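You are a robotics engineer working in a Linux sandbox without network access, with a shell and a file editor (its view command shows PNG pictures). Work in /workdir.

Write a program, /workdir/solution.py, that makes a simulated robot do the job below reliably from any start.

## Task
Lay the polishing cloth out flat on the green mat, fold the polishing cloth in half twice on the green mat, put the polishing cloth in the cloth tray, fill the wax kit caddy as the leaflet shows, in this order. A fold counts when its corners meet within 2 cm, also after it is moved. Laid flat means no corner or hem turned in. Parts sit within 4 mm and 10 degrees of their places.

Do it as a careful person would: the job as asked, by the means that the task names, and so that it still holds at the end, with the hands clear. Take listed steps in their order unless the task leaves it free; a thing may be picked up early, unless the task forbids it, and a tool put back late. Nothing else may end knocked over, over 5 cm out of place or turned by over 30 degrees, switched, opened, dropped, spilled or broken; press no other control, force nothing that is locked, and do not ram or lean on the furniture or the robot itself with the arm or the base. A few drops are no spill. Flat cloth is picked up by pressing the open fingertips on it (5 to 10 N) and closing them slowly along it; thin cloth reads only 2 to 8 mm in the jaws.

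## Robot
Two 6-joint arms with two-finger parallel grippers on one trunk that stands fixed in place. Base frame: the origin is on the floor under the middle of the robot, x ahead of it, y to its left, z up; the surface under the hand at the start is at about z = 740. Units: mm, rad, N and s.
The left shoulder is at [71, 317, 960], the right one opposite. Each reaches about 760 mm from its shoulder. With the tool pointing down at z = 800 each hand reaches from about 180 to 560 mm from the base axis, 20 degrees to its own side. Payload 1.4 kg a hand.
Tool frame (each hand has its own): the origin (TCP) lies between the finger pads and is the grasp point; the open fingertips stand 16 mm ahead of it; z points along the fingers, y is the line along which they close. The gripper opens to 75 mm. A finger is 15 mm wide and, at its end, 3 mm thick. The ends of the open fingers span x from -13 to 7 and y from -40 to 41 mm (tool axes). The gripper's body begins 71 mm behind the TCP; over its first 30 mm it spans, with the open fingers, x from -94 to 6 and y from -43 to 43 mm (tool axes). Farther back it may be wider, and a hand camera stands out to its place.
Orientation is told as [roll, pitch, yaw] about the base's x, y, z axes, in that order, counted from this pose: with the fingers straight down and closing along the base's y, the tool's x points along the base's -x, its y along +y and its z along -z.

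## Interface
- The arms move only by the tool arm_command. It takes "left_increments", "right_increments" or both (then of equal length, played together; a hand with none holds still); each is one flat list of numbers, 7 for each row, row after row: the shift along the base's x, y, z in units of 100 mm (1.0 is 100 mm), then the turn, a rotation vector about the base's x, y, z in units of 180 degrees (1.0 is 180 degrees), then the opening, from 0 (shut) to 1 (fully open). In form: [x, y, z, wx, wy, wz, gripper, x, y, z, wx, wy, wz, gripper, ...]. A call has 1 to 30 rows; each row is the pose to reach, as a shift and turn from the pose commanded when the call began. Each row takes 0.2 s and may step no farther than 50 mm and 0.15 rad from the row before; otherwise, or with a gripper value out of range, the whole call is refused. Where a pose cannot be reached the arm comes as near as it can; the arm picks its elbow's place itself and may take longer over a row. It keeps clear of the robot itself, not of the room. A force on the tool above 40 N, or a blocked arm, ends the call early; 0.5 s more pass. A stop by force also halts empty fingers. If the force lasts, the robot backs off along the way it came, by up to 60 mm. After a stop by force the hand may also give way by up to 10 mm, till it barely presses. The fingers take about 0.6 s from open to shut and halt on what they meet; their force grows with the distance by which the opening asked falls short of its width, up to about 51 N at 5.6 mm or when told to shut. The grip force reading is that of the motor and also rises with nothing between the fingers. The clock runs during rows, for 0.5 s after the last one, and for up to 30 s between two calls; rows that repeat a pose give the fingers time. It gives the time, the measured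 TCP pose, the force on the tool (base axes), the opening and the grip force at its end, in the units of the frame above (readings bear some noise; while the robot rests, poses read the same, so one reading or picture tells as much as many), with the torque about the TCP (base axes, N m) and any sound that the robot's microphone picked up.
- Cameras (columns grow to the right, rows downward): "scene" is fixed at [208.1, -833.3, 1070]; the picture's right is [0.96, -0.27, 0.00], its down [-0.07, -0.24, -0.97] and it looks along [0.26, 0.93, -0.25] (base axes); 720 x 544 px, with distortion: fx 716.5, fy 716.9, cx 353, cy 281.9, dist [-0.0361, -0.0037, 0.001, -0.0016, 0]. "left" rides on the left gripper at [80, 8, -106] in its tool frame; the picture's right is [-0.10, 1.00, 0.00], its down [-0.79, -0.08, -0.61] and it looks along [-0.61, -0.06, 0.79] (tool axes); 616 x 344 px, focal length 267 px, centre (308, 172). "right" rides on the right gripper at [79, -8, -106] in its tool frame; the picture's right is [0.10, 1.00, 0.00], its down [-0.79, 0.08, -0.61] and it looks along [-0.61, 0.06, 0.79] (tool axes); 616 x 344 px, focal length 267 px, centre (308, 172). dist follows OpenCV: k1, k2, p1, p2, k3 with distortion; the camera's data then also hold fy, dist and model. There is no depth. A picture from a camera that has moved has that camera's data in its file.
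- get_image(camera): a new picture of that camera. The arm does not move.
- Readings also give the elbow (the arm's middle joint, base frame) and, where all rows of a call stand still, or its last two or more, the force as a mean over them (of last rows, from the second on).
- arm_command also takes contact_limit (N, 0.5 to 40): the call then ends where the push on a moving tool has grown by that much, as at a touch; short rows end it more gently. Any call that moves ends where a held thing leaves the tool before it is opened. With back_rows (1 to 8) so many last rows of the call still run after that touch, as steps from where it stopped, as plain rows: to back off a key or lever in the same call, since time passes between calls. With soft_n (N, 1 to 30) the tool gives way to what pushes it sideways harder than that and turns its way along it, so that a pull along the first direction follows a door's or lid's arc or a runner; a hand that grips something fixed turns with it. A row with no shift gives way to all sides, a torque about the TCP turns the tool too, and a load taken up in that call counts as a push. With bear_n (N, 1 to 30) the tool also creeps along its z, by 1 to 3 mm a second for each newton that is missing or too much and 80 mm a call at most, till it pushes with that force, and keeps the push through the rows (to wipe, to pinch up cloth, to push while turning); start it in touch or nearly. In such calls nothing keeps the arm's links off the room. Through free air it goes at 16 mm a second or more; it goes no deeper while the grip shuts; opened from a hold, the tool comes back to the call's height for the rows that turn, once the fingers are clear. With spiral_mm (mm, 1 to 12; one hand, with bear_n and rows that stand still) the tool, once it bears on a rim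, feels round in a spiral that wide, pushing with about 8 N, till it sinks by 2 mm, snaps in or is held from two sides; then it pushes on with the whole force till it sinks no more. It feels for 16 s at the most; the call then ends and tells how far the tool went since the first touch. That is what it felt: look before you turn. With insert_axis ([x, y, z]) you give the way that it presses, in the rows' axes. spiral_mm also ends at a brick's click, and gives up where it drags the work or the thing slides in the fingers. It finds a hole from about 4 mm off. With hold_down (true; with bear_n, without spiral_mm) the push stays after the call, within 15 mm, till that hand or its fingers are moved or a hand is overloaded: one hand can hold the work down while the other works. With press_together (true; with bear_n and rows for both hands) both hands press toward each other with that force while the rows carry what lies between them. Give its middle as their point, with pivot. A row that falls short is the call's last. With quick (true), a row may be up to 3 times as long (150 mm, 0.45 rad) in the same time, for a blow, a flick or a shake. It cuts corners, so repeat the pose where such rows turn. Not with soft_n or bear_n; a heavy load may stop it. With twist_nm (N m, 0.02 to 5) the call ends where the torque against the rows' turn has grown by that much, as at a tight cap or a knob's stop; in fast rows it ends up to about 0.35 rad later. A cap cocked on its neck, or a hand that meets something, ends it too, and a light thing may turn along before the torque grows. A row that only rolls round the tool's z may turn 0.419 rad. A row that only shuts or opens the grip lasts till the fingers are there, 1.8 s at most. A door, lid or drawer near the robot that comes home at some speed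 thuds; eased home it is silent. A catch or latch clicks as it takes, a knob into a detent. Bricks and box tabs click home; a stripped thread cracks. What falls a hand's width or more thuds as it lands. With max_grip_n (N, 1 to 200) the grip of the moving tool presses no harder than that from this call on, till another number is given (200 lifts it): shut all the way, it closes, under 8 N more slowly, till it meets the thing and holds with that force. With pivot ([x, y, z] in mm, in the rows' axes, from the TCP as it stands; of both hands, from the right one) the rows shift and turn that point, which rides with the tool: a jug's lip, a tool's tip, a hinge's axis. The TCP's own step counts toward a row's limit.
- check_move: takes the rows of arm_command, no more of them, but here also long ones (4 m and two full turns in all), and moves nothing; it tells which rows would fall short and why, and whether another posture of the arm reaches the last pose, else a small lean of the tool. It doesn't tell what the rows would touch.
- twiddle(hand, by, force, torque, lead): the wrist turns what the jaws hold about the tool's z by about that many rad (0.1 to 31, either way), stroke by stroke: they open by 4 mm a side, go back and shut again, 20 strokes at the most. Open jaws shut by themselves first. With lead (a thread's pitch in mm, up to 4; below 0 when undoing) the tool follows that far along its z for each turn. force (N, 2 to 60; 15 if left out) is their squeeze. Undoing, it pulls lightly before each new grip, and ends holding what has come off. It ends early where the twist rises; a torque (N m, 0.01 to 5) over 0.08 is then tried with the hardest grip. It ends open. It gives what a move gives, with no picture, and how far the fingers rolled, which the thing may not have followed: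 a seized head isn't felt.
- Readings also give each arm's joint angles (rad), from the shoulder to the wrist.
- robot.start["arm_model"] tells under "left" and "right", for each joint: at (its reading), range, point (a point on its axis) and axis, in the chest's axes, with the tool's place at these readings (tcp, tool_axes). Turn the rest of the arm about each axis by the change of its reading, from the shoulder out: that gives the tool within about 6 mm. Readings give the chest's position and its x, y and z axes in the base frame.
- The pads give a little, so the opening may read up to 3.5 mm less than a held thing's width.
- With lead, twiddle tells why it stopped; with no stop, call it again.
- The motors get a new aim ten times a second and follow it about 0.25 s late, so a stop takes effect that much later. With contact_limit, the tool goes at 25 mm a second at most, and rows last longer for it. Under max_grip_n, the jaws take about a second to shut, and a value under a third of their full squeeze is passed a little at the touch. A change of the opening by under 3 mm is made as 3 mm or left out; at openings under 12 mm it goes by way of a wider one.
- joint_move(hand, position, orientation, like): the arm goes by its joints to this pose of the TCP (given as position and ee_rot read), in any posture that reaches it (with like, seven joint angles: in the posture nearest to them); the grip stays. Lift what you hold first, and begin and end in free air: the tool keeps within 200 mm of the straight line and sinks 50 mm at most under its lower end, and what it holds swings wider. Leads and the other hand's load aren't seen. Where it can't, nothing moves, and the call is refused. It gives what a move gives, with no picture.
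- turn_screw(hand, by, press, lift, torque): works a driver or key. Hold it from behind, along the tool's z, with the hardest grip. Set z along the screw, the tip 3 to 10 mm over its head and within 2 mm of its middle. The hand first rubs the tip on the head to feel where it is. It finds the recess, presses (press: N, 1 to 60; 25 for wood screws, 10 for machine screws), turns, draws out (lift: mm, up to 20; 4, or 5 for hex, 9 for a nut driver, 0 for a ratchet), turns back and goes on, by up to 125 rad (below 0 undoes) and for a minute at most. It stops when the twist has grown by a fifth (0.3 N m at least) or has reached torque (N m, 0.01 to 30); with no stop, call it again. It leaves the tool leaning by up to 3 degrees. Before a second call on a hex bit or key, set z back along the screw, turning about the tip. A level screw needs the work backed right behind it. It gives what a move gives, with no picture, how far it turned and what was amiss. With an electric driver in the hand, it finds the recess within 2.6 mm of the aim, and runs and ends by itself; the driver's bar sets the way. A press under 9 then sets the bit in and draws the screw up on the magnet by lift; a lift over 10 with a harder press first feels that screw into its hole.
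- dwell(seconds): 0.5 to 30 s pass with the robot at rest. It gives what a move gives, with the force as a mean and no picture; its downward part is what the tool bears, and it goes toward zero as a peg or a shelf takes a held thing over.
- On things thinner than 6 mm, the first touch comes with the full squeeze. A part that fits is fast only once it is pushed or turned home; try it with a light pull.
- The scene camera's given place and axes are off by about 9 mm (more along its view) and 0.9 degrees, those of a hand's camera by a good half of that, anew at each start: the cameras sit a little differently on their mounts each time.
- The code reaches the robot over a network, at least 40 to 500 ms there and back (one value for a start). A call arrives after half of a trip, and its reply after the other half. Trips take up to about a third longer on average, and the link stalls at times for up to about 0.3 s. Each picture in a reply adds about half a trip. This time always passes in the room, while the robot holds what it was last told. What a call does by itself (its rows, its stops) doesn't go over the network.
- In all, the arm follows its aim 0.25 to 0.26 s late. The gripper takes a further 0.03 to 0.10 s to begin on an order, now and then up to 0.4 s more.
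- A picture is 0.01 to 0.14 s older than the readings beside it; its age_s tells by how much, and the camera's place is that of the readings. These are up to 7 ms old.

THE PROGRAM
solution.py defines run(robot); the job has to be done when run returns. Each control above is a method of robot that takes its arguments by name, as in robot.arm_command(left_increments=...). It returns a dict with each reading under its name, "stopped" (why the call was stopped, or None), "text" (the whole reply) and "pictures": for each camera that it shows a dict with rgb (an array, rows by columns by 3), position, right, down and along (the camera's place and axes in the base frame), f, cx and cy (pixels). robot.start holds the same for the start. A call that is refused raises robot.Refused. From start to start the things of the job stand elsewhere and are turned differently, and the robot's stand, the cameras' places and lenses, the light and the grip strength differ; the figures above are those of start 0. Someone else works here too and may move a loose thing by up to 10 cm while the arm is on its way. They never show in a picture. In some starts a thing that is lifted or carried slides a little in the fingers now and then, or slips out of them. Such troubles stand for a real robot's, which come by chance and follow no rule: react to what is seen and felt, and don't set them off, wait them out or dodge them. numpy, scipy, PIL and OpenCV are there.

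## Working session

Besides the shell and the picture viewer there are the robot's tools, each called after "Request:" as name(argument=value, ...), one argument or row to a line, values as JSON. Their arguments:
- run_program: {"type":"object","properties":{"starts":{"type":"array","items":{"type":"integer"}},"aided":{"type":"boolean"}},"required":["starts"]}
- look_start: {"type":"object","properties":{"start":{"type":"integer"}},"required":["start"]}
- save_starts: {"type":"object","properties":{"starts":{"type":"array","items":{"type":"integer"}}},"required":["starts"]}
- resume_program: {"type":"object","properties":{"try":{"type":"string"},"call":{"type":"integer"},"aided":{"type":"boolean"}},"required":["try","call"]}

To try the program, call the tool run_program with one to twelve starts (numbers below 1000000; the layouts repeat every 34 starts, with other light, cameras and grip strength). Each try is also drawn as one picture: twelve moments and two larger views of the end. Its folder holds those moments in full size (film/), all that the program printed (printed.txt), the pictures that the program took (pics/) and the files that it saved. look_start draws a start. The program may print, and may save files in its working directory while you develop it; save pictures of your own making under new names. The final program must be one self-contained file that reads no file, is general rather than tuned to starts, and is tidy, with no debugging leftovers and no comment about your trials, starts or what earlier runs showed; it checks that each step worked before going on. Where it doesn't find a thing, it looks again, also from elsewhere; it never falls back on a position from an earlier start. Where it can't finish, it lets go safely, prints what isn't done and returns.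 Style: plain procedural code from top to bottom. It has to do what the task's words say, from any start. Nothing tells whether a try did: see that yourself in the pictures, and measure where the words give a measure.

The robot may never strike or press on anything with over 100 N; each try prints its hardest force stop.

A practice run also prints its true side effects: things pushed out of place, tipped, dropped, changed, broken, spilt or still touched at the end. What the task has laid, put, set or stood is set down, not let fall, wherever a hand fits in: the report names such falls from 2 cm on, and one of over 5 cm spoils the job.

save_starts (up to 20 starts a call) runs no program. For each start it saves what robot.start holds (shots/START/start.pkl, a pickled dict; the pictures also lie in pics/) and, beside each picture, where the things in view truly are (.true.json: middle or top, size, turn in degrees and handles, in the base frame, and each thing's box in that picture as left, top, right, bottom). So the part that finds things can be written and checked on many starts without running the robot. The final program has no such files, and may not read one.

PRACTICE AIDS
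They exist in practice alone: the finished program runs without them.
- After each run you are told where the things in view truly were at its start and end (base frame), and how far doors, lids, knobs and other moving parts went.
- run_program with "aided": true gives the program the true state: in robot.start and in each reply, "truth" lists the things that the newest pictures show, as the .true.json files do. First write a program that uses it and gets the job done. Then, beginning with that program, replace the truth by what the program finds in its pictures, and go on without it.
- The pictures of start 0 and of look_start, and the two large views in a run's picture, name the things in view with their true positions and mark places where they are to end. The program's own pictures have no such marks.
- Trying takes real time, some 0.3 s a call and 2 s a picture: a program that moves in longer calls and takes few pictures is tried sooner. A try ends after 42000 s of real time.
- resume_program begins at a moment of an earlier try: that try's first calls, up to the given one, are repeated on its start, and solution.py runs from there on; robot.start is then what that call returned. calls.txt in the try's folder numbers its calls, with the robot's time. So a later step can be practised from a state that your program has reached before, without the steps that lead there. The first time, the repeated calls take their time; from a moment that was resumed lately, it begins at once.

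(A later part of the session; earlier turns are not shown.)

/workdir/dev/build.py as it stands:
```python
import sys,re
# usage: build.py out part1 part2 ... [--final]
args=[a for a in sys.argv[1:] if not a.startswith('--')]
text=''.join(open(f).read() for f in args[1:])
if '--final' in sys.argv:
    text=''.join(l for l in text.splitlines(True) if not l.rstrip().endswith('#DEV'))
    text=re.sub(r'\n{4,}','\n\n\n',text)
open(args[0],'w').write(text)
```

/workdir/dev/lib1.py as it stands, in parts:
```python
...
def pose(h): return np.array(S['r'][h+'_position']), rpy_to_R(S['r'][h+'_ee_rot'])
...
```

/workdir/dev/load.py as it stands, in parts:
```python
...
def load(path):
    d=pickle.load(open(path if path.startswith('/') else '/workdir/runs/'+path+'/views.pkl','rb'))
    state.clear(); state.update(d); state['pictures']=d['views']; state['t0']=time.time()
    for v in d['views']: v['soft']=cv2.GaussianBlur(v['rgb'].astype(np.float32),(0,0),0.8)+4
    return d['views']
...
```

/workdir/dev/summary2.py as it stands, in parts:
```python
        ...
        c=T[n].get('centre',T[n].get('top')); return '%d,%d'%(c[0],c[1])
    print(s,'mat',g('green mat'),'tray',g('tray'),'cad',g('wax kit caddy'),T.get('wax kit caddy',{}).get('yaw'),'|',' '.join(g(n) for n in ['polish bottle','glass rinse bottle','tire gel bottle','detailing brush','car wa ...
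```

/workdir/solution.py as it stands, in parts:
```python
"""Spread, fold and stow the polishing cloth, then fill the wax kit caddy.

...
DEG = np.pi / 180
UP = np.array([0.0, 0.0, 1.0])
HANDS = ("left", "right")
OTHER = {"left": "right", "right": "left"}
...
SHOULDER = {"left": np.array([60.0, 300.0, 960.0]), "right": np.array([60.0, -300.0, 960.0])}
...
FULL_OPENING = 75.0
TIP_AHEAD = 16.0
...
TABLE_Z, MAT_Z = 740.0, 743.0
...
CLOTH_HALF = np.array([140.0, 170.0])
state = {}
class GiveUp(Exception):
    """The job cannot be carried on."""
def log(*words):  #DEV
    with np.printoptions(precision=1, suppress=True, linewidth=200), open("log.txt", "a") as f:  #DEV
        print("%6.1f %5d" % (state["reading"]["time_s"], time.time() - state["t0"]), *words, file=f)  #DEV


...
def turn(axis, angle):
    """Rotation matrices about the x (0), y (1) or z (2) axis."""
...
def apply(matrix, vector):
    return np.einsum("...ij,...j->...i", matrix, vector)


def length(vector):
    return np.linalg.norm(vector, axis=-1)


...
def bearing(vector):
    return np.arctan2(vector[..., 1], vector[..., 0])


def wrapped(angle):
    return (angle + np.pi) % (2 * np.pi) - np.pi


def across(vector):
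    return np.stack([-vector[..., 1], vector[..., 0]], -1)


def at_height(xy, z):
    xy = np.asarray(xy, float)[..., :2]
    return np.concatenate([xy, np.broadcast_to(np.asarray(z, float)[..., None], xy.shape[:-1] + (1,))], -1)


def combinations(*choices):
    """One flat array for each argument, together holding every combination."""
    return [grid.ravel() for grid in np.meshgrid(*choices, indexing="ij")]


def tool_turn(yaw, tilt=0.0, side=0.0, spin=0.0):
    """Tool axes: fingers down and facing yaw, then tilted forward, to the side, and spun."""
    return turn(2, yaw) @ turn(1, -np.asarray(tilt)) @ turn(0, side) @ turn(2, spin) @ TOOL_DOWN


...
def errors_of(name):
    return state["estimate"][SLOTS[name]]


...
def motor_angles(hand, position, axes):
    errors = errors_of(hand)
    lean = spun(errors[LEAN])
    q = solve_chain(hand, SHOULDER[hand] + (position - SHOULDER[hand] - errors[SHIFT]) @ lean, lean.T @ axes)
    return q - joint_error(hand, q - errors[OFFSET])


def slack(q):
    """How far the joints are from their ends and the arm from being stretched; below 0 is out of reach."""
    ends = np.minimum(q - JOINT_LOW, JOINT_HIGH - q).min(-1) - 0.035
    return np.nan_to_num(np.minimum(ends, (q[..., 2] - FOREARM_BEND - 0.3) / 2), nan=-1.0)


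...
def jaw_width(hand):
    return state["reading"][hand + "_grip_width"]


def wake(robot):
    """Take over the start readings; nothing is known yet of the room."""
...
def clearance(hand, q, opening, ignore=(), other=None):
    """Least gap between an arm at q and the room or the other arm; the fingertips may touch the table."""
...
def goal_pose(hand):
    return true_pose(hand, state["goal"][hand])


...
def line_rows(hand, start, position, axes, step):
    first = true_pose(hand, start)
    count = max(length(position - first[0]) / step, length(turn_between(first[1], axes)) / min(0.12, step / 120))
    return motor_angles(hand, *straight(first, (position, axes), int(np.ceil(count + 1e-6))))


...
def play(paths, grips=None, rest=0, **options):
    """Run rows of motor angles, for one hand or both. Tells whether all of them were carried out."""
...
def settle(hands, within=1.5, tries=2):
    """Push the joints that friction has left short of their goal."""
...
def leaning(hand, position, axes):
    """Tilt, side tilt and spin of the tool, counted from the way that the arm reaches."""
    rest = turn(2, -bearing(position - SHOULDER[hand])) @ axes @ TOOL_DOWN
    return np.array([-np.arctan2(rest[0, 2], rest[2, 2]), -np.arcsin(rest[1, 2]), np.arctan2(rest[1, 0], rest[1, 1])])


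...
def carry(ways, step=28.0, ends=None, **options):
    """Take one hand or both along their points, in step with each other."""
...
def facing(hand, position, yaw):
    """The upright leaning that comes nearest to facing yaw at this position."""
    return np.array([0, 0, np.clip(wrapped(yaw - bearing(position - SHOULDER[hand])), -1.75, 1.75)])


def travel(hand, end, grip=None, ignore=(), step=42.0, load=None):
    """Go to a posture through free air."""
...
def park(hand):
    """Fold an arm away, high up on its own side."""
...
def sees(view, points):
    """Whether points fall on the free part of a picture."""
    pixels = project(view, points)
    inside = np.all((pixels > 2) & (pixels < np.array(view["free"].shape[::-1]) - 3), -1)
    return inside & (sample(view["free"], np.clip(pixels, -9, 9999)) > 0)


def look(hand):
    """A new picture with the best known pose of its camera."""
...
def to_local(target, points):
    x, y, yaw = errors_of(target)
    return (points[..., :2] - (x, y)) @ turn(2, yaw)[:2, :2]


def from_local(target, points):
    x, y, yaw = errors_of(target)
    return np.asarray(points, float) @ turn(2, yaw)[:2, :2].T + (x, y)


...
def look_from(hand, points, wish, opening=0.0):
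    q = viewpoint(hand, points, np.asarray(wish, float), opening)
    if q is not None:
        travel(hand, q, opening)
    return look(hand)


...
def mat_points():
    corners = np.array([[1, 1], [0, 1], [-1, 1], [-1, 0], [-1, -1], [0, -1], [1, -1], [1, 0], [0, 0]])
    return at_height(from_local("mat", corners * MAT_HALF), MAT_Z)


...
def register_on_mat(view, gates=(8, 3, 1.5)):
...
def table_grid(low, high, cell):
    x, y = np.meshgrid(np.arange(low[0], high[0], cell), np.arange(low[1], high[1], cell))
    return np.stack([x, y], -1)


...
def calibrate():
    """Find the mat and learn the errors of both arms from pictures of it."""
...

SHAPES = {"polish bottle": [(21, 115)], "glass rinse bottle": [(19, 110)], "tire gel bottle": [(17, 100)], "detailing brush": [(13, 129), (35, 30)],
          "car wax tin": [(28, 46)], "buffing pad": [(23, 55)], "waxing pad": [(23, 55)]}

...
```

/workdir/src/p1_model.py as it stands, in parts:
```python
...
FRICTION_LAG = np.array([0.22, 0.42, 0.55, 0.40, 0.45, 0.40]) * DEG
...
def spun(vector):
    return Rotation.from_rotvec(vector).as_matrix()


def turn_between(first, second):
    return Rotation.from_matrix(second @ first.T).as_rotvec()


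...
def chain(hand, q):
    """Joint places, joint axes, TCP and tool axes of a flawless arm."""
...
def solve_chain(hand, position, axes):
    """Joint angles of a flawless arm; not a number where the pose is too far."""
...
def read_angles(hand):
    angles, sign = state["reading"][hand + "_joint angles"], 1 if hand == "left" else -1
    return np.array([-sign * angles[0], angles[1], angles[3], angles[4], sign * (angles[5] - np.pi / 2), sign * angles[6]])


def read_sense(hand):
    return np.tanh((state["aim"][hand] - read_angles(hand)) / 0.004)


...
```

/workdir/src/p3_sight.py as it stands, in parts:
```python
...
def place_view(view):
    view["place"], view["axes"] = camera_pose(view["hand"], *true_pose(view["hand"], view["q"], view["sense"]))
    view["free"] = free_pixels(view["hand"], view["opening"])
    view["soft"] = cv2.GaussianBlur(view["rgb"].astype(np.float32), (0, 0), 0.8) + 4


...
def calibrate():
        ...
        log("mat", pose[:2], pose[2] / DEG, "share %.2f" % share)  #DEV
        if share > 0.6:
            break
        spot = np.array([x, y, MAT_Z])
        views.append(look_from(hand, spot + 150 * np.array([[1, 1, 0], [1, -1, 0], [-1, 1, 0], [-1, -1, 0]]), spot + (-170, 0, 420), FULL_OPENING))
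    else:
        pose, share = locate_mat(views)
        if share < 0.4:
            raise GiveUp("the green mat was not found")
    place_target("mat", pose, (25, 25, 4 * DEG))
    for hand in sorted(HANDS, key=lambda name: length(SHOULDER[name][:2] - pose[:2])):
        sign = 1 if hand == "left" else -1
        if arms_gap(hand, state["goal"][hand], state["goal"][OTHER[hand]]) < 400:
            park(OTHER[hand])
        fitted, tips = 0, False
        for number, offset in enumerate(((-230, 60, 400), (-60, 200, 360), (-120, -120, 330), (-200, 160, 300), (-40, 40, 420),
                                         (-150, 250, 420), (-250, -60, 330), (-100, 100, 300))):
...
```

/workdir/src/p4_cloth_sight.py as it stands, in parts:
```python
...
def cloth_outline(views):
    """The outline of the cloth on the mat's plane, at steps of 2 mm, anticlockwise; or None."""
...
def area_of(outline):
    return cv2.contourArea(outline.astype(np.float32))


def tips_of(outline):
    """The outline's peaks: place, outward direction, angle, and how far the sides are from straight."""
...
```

View /workdir/view/m.png

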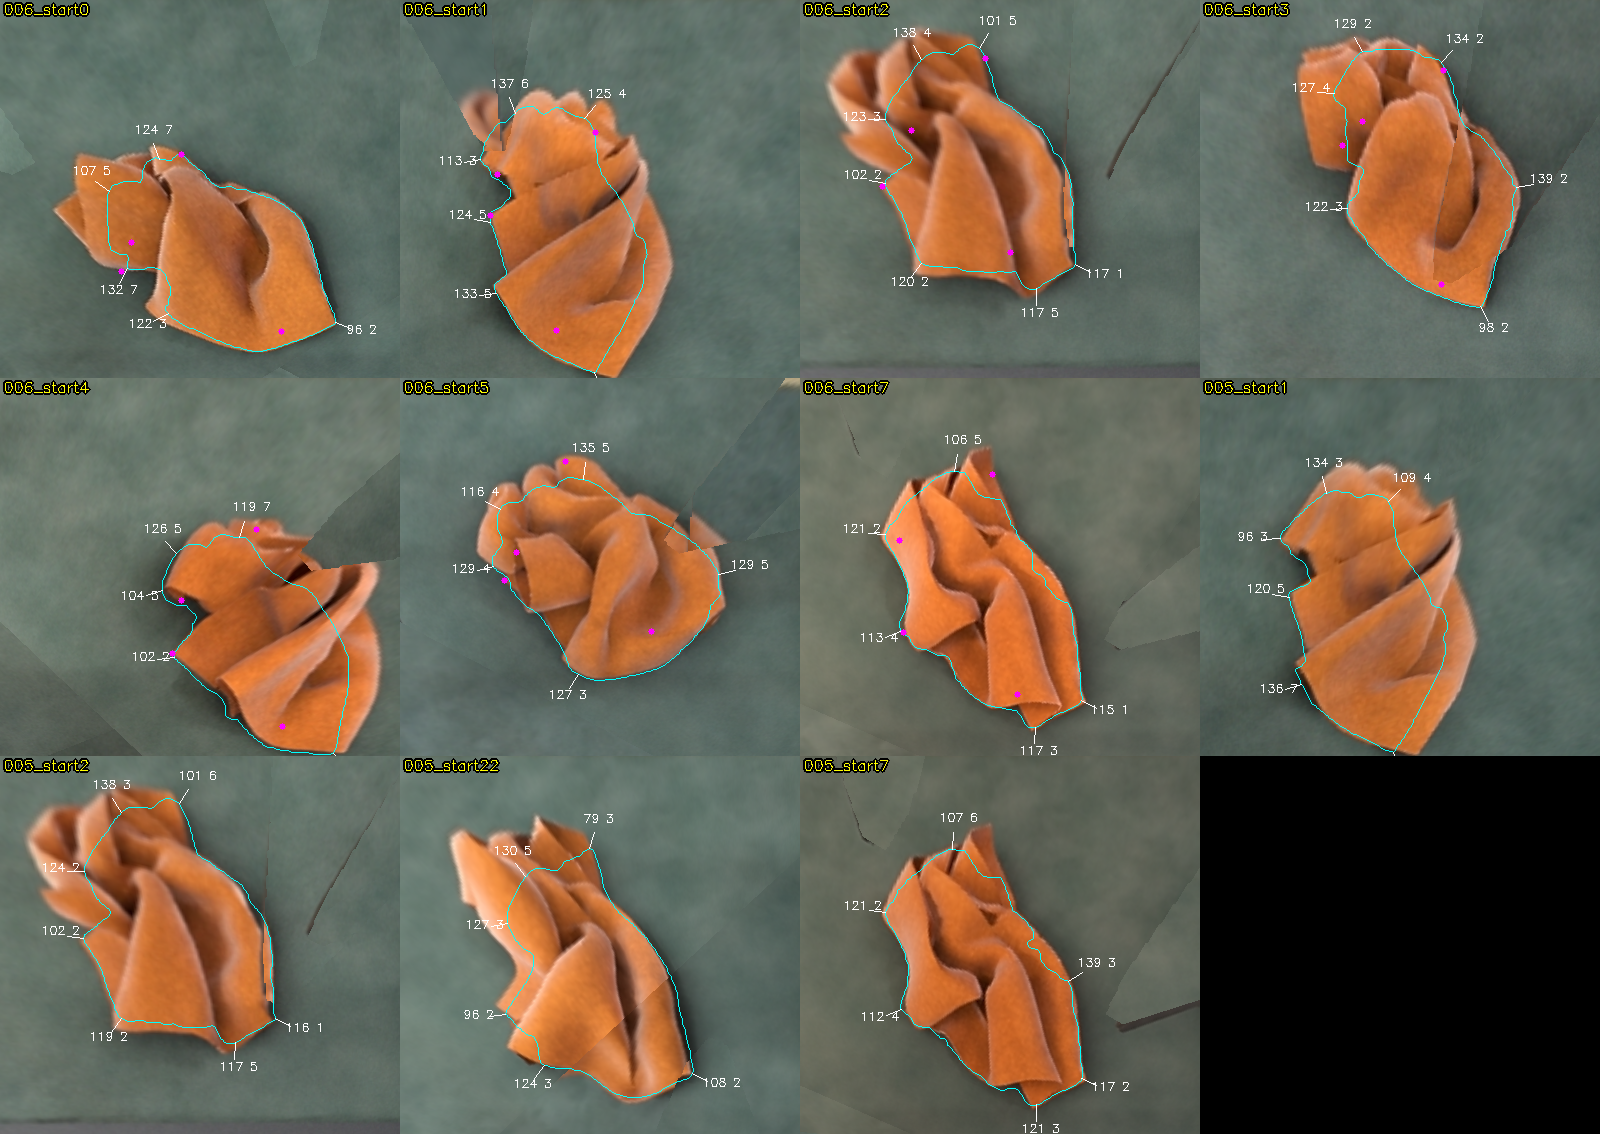

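```bash
cd /workdir; python3 - <<'EOF'
import json,glob
L={}
for s in range(34):
    import pickle
    T={}
    for f in glob.glob(f'shots/{s}/**/*.true.json',recursive=True):
        d=json.load(open(f)); d=d if isinstance(d,list) else d.get('things',d)
        for t in d: T[t['name']]=t
    L[s]={k:[round(a) for a in T[k]['centre'][:2]] for k in ('polish bottle','glass rinse bottle','tire gel bottle','detailing brush','car wax tin','buffing pad','waxing pad','wax kit caddy','cloth tray')}
    L[s]['caddy yaw']=T['wax kit caddy']['yaw']
open('src/x_layouts.py','w').write('LAYOUTS = '+repr(L)+'\n\n\n')
print(L[0])
EOF
cat > src/x_dev.py <<'EOF'
def dump(name="views"):
    keep = [{k: v for k, v in view.items() if k not in ("soft",)} for view in state["pictures"]]
    pickle.dump({"views": keep, **{k: v for k, v in state.items() if k not in ("robot", "pictures", "reading")}, "reading": {k: v for k, v in state["reading"].items() if k != "pictures"}}, open(name + ".pkl", "wb"))


def truth(name, cam="scene"):
    r = state["robot"].get_image(camera=cam)
    for t in r.get("truth", []):
        if t["name"] == name:
            return t


SHAPES = {"polish bottle": [(21, 115)], "glass rinse bottle": [(19, 110)], "tire gel bottle": [(17, 100)], "detailing brush": [(13, 129), (35, 30)],
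          "car wax tin": [(28, 46)], "buffing pad": [(23, 55)], "waxing pad": [(23, 55)]}


def layout():
    things = {t["name"]: t for t in state["robot"].start["truth"]}
    return min(LAYOUTS, key=lambda s: sum(length(np.array(things[k]["centre"][:2]) - v) for k, v in LAYOUTS[s].items() if k in things))


def from_true(xy):
    return from_local("mat", np.asarray(xy, float)[..., :2] - LAYOUTS[layout()]["cloth tray"] - (0, 355))


def true_room():
    x, y, yaw = errors_of("mat")
    for name, shape in SHAPES.items():
        state["parts"][name] = {"xy": from_true(LAYOUTS[layout()][name]), "foot": 740.0, "shape": shape}
    state["fixtures"]["tray"] = (at_height(from_local("mat", (0, -355)), 754), turn(2, yaw), np.array([128, 113, 14.0]))
    state["fixtures"]["leaflet"] = (np.array([x + 228 + 65 + 40, y - 30, 872 - 20]), turn(1, 0.46), np.array([45, 260, 150.0]))


def cloth_truth(tag="", cams=("scene", "right", "left")):
    t = None
    for cam in cams:
        t = t or truth("polishing cloth", cam)
    if t is None:
        return None
    c = np.array(t["own_corners"])
    log("TRUTH", tag, np.c_[c[:, :2] - LAYOUTS[layout()]["cloth tray"] - (0, 355), c[:, 2] - 743].astype(int).tolist(), "open", t["lies_open"], "top", t["top_z"] - 743, "sides", length(c - np.roll(c, -1, 0)).round(), "diag", length(c[:2] - c[2:]).round())
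    state.setdefault("truths", []).append((len(state["pictures"]), tag, t))
    return t


EOF
cat >> src/p4_cloth_sight.py <<'EOF'
def survey_cloth():
    """Look at the whole mat from above and give the cloth's outline."""
    middle = mat_points()[8]
    hand = "left" if middle[1] > 20 else "right"
    park(OTHER[hand])
    points = at_height(from_local("mat", table_grid((-180, -240), (181, 241), 30).reshape(-1, 2)), MAT_Z)
    views, unseen = [], points
    while len(unseen) and len(views) < 3:
        views.append(look_from(hand, unseen, middle + (-30, 0, 390), FULL_OPENING))
        register_on_mat(views[-1])
        unseen = unseen[~np.all([sees(views[-1], unseen + shift) for shift in ((9, 9, 0), (9, -9, 0), (-9, 9, 0), (-9, -9, 0))], 0)]
    state.setdefault("surveys", []).append([view["number"] for view in views])  #DEV
    return cloth_outline(views)


def fit_rectangle(outline):
    """Corners of the least rectangle round the outline, anticlockwise and beginning with a long side."""
    corners = cv2.boxPoints(cv2.minAreaRect(outline.astype(np.float32))).astype(float)
    if (corners[2] - corners[1]) @ across(corners[1] - corners[0]) < 0:
        corners = corners[::-1]
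    return np.roll(corners, int(length(corners[1] - corners[0]) < length(corners[2] - corners[1])), 0)


EOF
cat > src/p5_cloth.py <<'EOF'
# ---------------------------------------------------------------- handling the cloth

def plan_pinch(hand, xy, yaw, opening, leeway=0.5, other=None):
    """The best pose to pinch cloth at xy with the fingers facing yaw or its opposite, as (cost, position, axes); or None."""
    change, flip, tilt = combinations(np.linspace(-leeway, leeway, 9), [0, np.pi], np.arange(-40, 43, 4) * DEG)
    axes = tool_turn(yaw + change + flip, tilt)
    touch = np.c_[5.5 * np.clip(tilt * 20, -1, 1), 0 * tilt, 0 * tilt + TIP_AHEAD]
    positions = at_height(xy, MAT_Z + 3) - apply(axes, touch)
    q, above, below = (motor_angles(hand, positions + rise * UP, axes) for rise in (0, 50, -10))
    gap = np.minimum(*(clearance(hand, angles, opening, ("arm",) if other is None else (), other) for angles in (q, above)))
    cost = np.abs(tilt) + np.abs(change) + 0.15 * np.abs(q[:, 5]) + np.maximum(25 - gap, 0) / 25
    cost[(np.minimum(slack(above), slack(below)) < 0.01) | (gap < 8)] = np.inf
    best = np.argmin(cost)
    return (cost[best], positions[best], axes[best]) if np.isfinite(cost[best]) else None


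def pinch(plans, opening, press=6.0):
    """Press the open fingertips on the cloth and close them along it. Tells whether every hand holds cloth."""
    for hand, (_, position, axes) in plans.items():
        travel(hand, motor_angles(hand, position + 50 * UP, axes), opening)
        state["holding"][hand] = True
    play({hand: line_rows(hand, state["goal"][hand], position + 10 * UP, axes, 16) for hand, (_, position, axes) in plans.items()})
    settle(plans, 2.0, 1)
    play({hand: line_rows(hand, state["goal"][hand], position - press * UP, axes, 8) for hand, (_, position, axes) in plans.items()})
    for hand in plans:  #DEV
        look(hand)["tag"] = "pinch"  #DEV
    for _ in range(3):
        if play({}, {hand: np.linspace(jaw_width(hand), 0, int(jaw_width(hand) / 10) + 2)[1:] for hand in plans}):
            break
    carry({hand: [position + 30 * UP] for hand, (_, position, _) in plans.items()}, 14, {hand: leaning(hand, *plan[1:]) for hand, plan in plans.items()})
    for hand in plans:  #DEV
        look(hand)["tag"] = "lifted"  #DEV
    return holds(plans)


def holds(hands):
    return all(jaw_width(hand) > 0.6 for hand in hands)


def let_go(away=None, opening=30.0):
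    """Open the hands that hold the cloth and draw them up."""
    hands = list(state["holding"])
    play({}, {hand: [opening / 2, opening] for hand in hands})
    poses = {hand: goal_pose(hand) for hand in hands}
    away = away or {hand: np.zeros(3) for hand in hands}
    carry({hand: [position + away[hand] + 25 * UP, position + away[hand] + 80 * UP] for hand, (position, _) in poses.items()}, 22,
          {hand: leaning(hand, *pose) for hand, pose in poses.items()})
    state["holding"].clear()


def on_mat(x, y, height):
    return at_height(from_local("mat", (x, y)), MAT_Z + TIP_AHEAD + height)


def draw_out(tip):
    """Lift the cloth by one tip and lay it across the mat, so that a true corner trails behind."""
    middle = errors_of("mat")[:2]
    plans = {hand: plan_pinch(hand, tip["xy"] - 22 * tip["out"], bearing(tip["out"]), 45.0, 0.8) for hand in HANDS}
    able = [hand for hand in HANDS if plans[hand] is not None]
    hand = min(able, key=lambda name: plans[name][0] + length(SHOULDER[name][:2] - middle) / 100)
    park(OTHER[hand])
    if pinch({hand: plans[hand]}, 45.0):
        x = np.clip(380 - middle[0], -50, 20)
        slant = 35 if hand == "left" else -35
        start, end = on_mat(x - slant, -205, 420), on_mat(x + slant, 185, 12)
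        here = goal_pose(hand)[0]
        carry({hand: [at_height(here, MAT_Z + 200), start]}, 38)
        cloth_truth("hanging")  #DEV
        offset = wrapped(bearing(-plans[hand][2][:, 0]) - bearing(tip["out"]))
        carry({hand: [start - 20 * UP, end]}, 28, {hand: facing(hand, end, np.pi / 2 + offset)})
    let_go()


def plan_pair(first, second, inset, opening, leeway=0.5):
    """Pinches for both hands at two tips, as (cost, tips, plans); or None."""
    best = None
    for tips in (dict(zip(HANDS, (first, second))), dict(zip(HANDS, (second, first)))):
        plans = {}
        for hand in HANDS:
            other = motor_angles("left", *plans["left"][1:]) if plans.get("left") else None
            plans[hand] = plan_pinch(hand, tips[hand]["xy"] - inset * tips[hand]["out"], bearing(tips[hand]["out"]), opening, leeway, other)
        if all(plans.values()):
            cost = plans["left"][0] + plans["right"][0] + 3 * (tips["left"]["xy"][1] < tips["right"]["xy"][1])
            if best is None or cost < best[0]:
                best = (cost, tips, plans)
    return best


def lift_and_lay(pair, depth, start_x, end_x, outward, stretch=0.0):
    """Lift the cloth with both hands till it hangs free, then lay it down along x."""
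    _, tips, plans = pair
    span = length(plans["left"][1] - plans["right"][1]) + stretch
    if pinch(plans, 45.0):
        sides = {"left": span / 2 - 8, "right": -span / 2 - 8}
        middle = np.mean([plans[hand][1] for hand in HANDS], 0)
        way = np.sign(end_x - start_x)
        tops = {hand: on_mat(start_x, sides[hand], depth + 45) for hand in HANDS}
        carry({hand: [at_height(goal_pose(hand)[0] * 0.7 + tops[hand] * 0.3, MAT_Z + 0.7 * depth), tops[hand] + 20 * UP] for hand in HANDS}, 35)
        cloth_truth("hanging")  #DEV
        ends = {hand: on_mat(end_x, sides[hand], 6) for hand in HANDS}
        offsets = {hand: wrapped(bearing(-plans[hand][2][:, 0]) - bearing(tips[hand]["out"])) for hand in HANDS}
        carry({hand: [on_mat(start_x, sides[hand], depth + 5), on_mat(end_x - way * 40, sides[hand], 22), ends[hand]] for hand in HANDS}, 24,
              {hand: facing(hand, ends[hand], outward * np.sign(sides[hand]) + offsets[hand]) for hand in HANDS})
        cloth_truth("held")  #DEV
    let_go()


def lies_flat(outline):
    corners = fit_rectangle(outline)
    sides = length(corners[1:3] - corners[:2])
    missing = length(outline - corners[:, None]).min(1)
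    log("rectangle", to_local("mat", corners).round().tolist(), "sides", sides, "missing", missing, "area %.3f" % (area_of(outline) / (4 * CLOTH_HALF.prod())))  #DEV
    return np.all(np.abs(sides - 2 * CLOTH_HALF[::-1]) < 14) and missing.max() < 15 and area_of(outline) > 0.93 * 4 * CLOTH_HALF.prod()


def spread_cloth():
    """Work the cloth open until it lies flat on the mat. Gives its outline."""
    last = None
    for _ in range(7):
        outline = survey_cloth()
        cloth_truth("survey", ("left", "right", "scene"))  #DEV
        if lies_flat(outline):
            return outline
        tips = tips_of(outline)
        share = area_of(outline) / (4 * CLOTH_HALF.prod())
        log("tips", [(*to_local("mat", tip["xy"]).round().astype(int).tolist(), int(tip["angle"] / DEG), round(float(tip["crooked"]), 1)) for tip in tips])  #DEV
        pairs = [(length(a["xy"] - b["xy"]), a, b) for a, b in itertools.combinations(tips, 2)]

        def flaw(tip):
            return max(0, tip["angle"] - 95 * DEG) / (15 * DEG) + max(0, 85 * DEG - tip["angle"]) / (40 * DEG) + tip["crooked"] / 3

        edges = sorted([(abs(span - 338) / 12 + flaw(a) + flaw(b), a, b) for span, a, b in pairs if 300 < span < 365], key=lambda edge: edge[0])
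        longest = max(pairs, key=lambda pair: pair[0])
        pair = None
        if edges and (last == "diagonal" or share > 0.6):
            pair = plan_pair(*edges[0][1:], 24, 45.0)
            if pair:
                last = "edge"
                far = share > 0.6 and (edges[0][1]["xy"] + edges[0][2]["xy"])[0] / 2 > outline[:, 0].mean()
                shift = np.clip(420 - errors_of("mat")[0], -20, 20)
                log("ACT edge", far, edges[0][0])  #DEV
                lift_and_lay(pair, 263, -165 + shift if far else 165 + shift, (123 if far else -123) + shift, np.pi / 4 if far else 3 * np.pi / 4)
        if not pair and longest[0] > 385:
            pair = plan_pair(*longest[1:], 22, 45.0, 0.8)
            if pair:
                last = "diagonal"
                log("ACT diagonal", longest[0])  #DEV
                lift_and_lay(pair, 216, 150, -110, np.pi / 2)
        if not pair:
            centre = outline.mean(0)
            if last == "tail":
                tip = min(tips, key=lambda tip: tip["xy"][1] + 12 * flaw(tip))
            else:
                tip = max(tips, key=lambda tip: length(tip["xy"] - centre) - 12 * flaw(tip))
            last = "tail"
            log("ACT tail", to_local("mat", tip["xy"]))  #DEV
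            draw_out(tip)
    raise GiveUp("the cloth would not lie flat")


EOF
cat > dev/e5.py <<'EOF'
def run(robot):
    wake(robot)
    try:
        calibrate()
        true_room()
        state["floor"] = 870
        log("layout", layout())
        outline = spread_cloth()
        log("FLAT")
    except GiveUp as e:
        log("GIVEUP", e)
        print(e)
    finally:
        dump()
EOF
cat > dev/mk.sh <<'EOF'
#!/bin/bash
cd /workdir; python3 dev/build.py solution.py src/p[1-8]*.py src/x_layouts.py src/x_dev.py "$@"; python3 -m py_compile solution.py
EOF
chmod +x dev/mk.sh; dev/mk.sh dev/e5.py
```

```text
Traceback (most recent call last):
  File "<stdin>", line 9, in <module>
KeyError: 'cloth tray'
Traceback (most recent call last):
  File "/workdir/dev/build.py", line 4, in <module>
    text=''.join(open(f).read() for f in args[1:])
  File "/workdir/dev/build.py", line 4, in <genexpr>
    text=''.join(open(f).read() for f in args[1:])
                 ~~~~^^^
FileNotFoundError: [Errno 2] No such file or directory: 'src/x_layouts.py'
```

```bash
cd /workdir; python3 - <<'EOF'
import json,glob
L={}
for s in range(34):
    T={}
    for f in glob.glob(f'shots/{s}/**/*.true.json',recursive=True):
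        d=json.load(open(f)); d=d if isinstance(d,list) else d.get('things',d)
        for t in d: T[t['name']]=t
    L[s]={k:[round(a) for a in T[k]['centre'][:2]] for k in ('polish bottle','glass rinse bottle','tire gel bottle','detailing brush','car wax tin','buffing pad','waxing pad','wax kit caddy')}
    tr=T.get('cloth tray',T.get('tray'))
    if tr is None: m=T['green mat']['top']; L[s]['cloth tray']=[round(m[0]),round(m[1]-355)]
    else: L[s]['cloth tray']=[round(a) for a in tr.get('centre',tr.get('top'))[:2]]
    L[s]['caddy yaw']=T['wax kit caddy']['yaw']
open('src/x_layouts.py','w').write('LAYOUTS = '+repr(L)+'\n\n\n')
print([L[s]['cloth tray'] for s in L])
EOF
dev/mk.sh dev/e5.py
cat > dev/fake.py <<'EOF'
# a kinematic stand-in for the robot: checks rows and lets plans be tried without the simulator
from load import *
class Refused(Exception): pass
class Fake:
    Refused=Refused
    def __init__(s,start):
        s.start=start; s.t=0; s.pose={h:chain(h,state['aim'][h])[2:] for h in HANDS}; s.w={h:75. for h in HANDS}; s.calls=0
    def reading(s):
        r={'stopped':None,'text':'','time_s':s.t}
        for h in HANDS:
            q=solve_chain(h,*s.pose[h]); sg=1 if h=='left' else -1
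            assert not np.isnan(q).any()
            q=q-FRICTION_LAG*state['sense'][h]
            r[h+'_joint angles']=[-sg*q[0],q[1],0,q[2],q[3],sg*q[4]+np.pi/2,sg*q[5]]; r[h+'_grip_width']=max(s.w[h],2.5); r[h+'_force']=[0,0,0]
        return r
    def arm_command(s,**k):
        for h in HANDS:
            if h+'_increments' in k:
                rows=np.reshape(k[h+'_increments'],(-1,7)); assert len(rows)<=30
                p0,R0=s.pose[h]; p,R=p0,R0
                for r in rows:
                    p2=p0+r[:3]*100; R2=spun(r[3:6]*np.pi)@R0
                    if length(p2-p)>50 or length(turn_between(R,R2))>0.15: raise Refused('step')
                    p,R=p2,R2
                s.pose[h]=(p,R); s.w[h]=rows[-1,6]*75; n=len(rows)
        s.t+=0.2*n+0.8; s.calls+=1
        return s.reading()
    def dwell(s,seconds): return s.reading()
    def get_image(s,camera): return {'pictures':{},'truth':[]}
def fake_world(lay,base='006_start3'):
    V=load(base)
    start=pickle.load(open(f'/workdir/shots/{lay}/start.pkl','rb'))
    start['truth']=[{'name':k,'centre':v} for k,v in LAYOUTS[lay].items() if k!='caddy yaw']
    state['holding']={}; state['pictures']=[]
    errors_of('mat')[:]=[*(np.array(LAYOUTS[lay]['cloth tray'])+(0,355)),0]
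    for h,sg in (('left',1),('right',-1)):
        state['goal'][h]=state['aim'][h]=np.array([sg*0.75,-0.15,1.65,1.35,0,0]); state['sense'][h]=np.zeros(6)
    state['robot']=Fake(start); state['reading']=state['robot'].reading(); state['parts']={}; state['fixtures']={}
    true_room(); state['floor']=870
    def look(hand):
        v={"hand":hand,"rgb":V[0]['rgb'],"q":read_angles(hand),"sense":read_sense(hand),"opening":jaw_width(hand),"f":V[0]['f'],"centre":V[0]['centre'],'number':0}
        place_view(v); state['pictures'].append(v); return v
    S.look=look; S.register_on_mat=lambda *a:True
EOF
cd dev; cat > t3.py <<'EOF'
from fake import *
def tip(x,y,a): return {'xy':from_local('mat',(x,y)),'out':np.array([np.cos(a*DEG),np.sin(a*DEG)])}
for lay in [int(a) for a in sys.argv[1:]]:
    fake_world(lay); out=[]
    def attempt(name,f):
        t=time.time(); t0=state['robot'].t
        try: f(); out.append('%s %.0f/%.1f'%(name,state['robot'].t-t0,time.time()-t))
        except (GiveUp,TypeError,ValueError) as e: out.append('%s FAIL %s'%(name,e)); state['holding'].clear()
    def sv():
        n=len(state['pictures']); survey_cloth(); out.append('%d views'%(len(state['pictures'])-n))
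    attempt('survey',sv)
    attempt('tail0',lambda:draw_out(tip(-130,-50,220)))
    attempt('tail1',lambda:draw_out(tip(-30,-200,-90)))
    attempt('diag',lambda:lift_and_lay(plan_pair(tip(-30,-200,-90),tip(0,200,90),22,45.,0.8),216,150,-110,np.pi/2))
    sh=np.clip(420 - errors_of("mat")[0], -20, 20)
    attempt('edge',lambda:lift_and_lay(plan_pair(tip(100,-50,0),tip(-120,205,110),24,45.),263,165+sh,-123+sh,3*np.pi/4))
    attempt('far',lambda:lift_and_lay(plan_pair(tip(140+sh,-178,-45),tip(140+sh,162,45),24,45.),263,-165+sh,123+sh,np.pi/4))
    print(lay,errors_of('mat')[:2],out)
EOF
rm -f /tmp/log.txt; python3 t3.py 0 1 2 4 6 22 27; grep "NO WAY" /tmp/log.txt
```

```text
[[440, -255], [490, -555], [340, -205], [440, -205], [390, -455], [390, -255], [340, -355], [440, -205], [490, -455], [440, -355], [440, -305], [390, -255], [440, -505], [390, -205], [490, -455], [340, -255], [340, -255], [440, -355], [390, -355], [440, -255], [490, -455], [490, -455], [440, -105], [390, -355], [440, -205], [440, -205], [440, -405], [490, -355], [440, -505], [490, -455], [490, -455], [390, -355], [390, -455], [390, -455]]
0 [440. 100.] ['3 views', 'survey 15/0.6', 'tail0 23/0.5', 'tail1 24/0.6', 'diag 27/1.1', 'edge 26/1.2', 'far 22/1.1']
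1 [ 490. -200.] ['3 views', 'survey 12/0.4', 'tail0 21/0.6', 'tail1 25/0.8', 'diag FAIL there is no free way for the right arm', 'edge 30/1.5', 'far FAIL cannot unpack non-iterable NoneType object']
2 [340. 150.] ['3 views', 'survey 9/0.4', 'tail0 24/0.6', 'tail1 24/0.5', 'diag 27/1.2', 'edge 26/1.2', 'far 27/1.2']
4 [ 390. -100.] ['3 views', 'survey 10/0.4', 'tail0 21/0.6', 'tail1 22/0.7', 'diag 30/1.8', 'edge 22/1.7', 'far 22/1.3']
6 [340.   0.] ['3 views', 'survey 13/0.6', 'tail0 20/0.8', 'tail1 22/0.8', 'diag 30/1.6', 'edge 22/1.5', 'far 22/1.5']
22 [440. 250.] ['3 views', 'survey 11/0.6', 'tail0 21/0.7', 'tail1 25/0.7', 'diag 26/1.1', 'edge FAIL cannot unpack non-iterable NoneType object', 'far 24/1.2']
27 [490.   0.] ['3 views', 'survey 13/0.5', 'tail0 21/0.6', 'tail1 22/0.6', 'diag 28/1.4', 'edge 22/1.2', 'far 28/1.3']
```

```bash
cd /workdir; python3 - <<'EOF'
s=open('src/p5_cloth.py').read()
s=s.replace('''def plan_pinch(hand, xy, yaw, opening, leeway=0.5, other=None):''','''def plan_pinch(hand, xy, yaw, opening, other=None):''')
s=s.replace('''    change, flip, tilt = combinations(np.linspace(-leeway, leeway, 9), [0, np.pi], np.arange(-40, 43, 4) * DEG)''','''    change, flip, tilt = combinations(np.arange(-90, 90, 10) * DEG, [0, np.pi], np.arange(-40, 43, 4) * DEG)''')
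s=s.replace('''bearing(tip["out"]), 45.0, 0.8) for''','''bearing(tip["out"]), 45.0) for''')
s=s.replace('def plan_pair(first, second, inset, opening, leeway=0.5):','def plan_pair(first, second, inset, opening):').replace('opening, leeway, other)','opening, other)').replace('22, 45.0, 0.8)','22, 45.0)')
s=s.replace('''    for hand, (_, position, axes) in plans.items():
        travel(hand, motor_angles(hand, position + 50 * UP, axes), opening)''','''    for hand in sorted(plans, key=lambda name: name != near_hand()):
        _, position, axes = plans[hand]
        travel(hand, motor_angles(hand, position + 50 * UP, axes), opening)''')
s=s.replace('''            pair = plan_pair(*edges[0][1:], 24, 45.0)
            if pair:
''','''            options = [(cost, plan_pair(a, b, 24, 45.0)) for cost, a, b in edges[:3]]
            options = [(cost + 1.5 * pair[0], pair) for cost, pair in options if pair]
            if options:
                pair = min(options, key=lambda option: option[0])[1]
''')
s=s.replace('''(edges[0][1]["xy"] + edges[0][2]["xy"])[0] / 2 > outline''','''np.mean([tip["xy"][0] for tip in pair[1].values()]) > outline''')
s=s.replace('''log("ACT edge", far, edges[0][0])''','''log("ACT edge", far, [to_local("mat", tip["xy"]) for tip in pair[1].values()], [round(option[0], 1) for option in options])''')
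open('src/p5_cloth.py','w').write(s)
s=open('src/p4_cloth_sight.py').read()
s=s.replace('''    hand = "left" if middle[1] > 20 else "right"
''','''    hand = near_hand()
''').replace('def survey_cloth():','''def near_hand():
    return "left" if errors_of("mat")[1] > 20 else "right"


def survey_cloth():''')
open('src/p4_cloth_sight.py','w').write(s)
EOF
dev/mk.sh dev/e5.py; cd dev; sed -i 's/,22,45.,0.8)/,22,45.)/' t3.py; rm -f /tmp/log.txt; python3 t3.py 1 12 22 27; grep "NO WAY" /tmp/log.txt
```

```text
1 [ 490. -200.] ['3 views', 'survey 12/0.4', 'tail0 21/0.8', 'tail1 25/0.8', 'diag 26/1.6', 'edge 25/1.7', 'far 22/2.2']
12 [ 440. -150.] ['3 views', 'survey 14/0.4', 'tail0 22/0.8', 'tail1 22/0.8', 'diag 26/1.4', 'edge 22/1.4', 'far 23/1.5']
22 [440. 250.] ['3 views', 'survey 11/0.4', 'tail0 21/0.7', 'tail1 25/0.7', 'diag 26/1.4', 'edge FAIL cannot unpack non-iterable NoneType object', 'far 24/1.6']
27 [490.   0.] ['3 views', 'survey 13/0.4', 'tail0 21/0.7', 'tail1 22/0.7', 'diag 26/1.4', 'edge 22/1.5', 'far 28/1.6']
```

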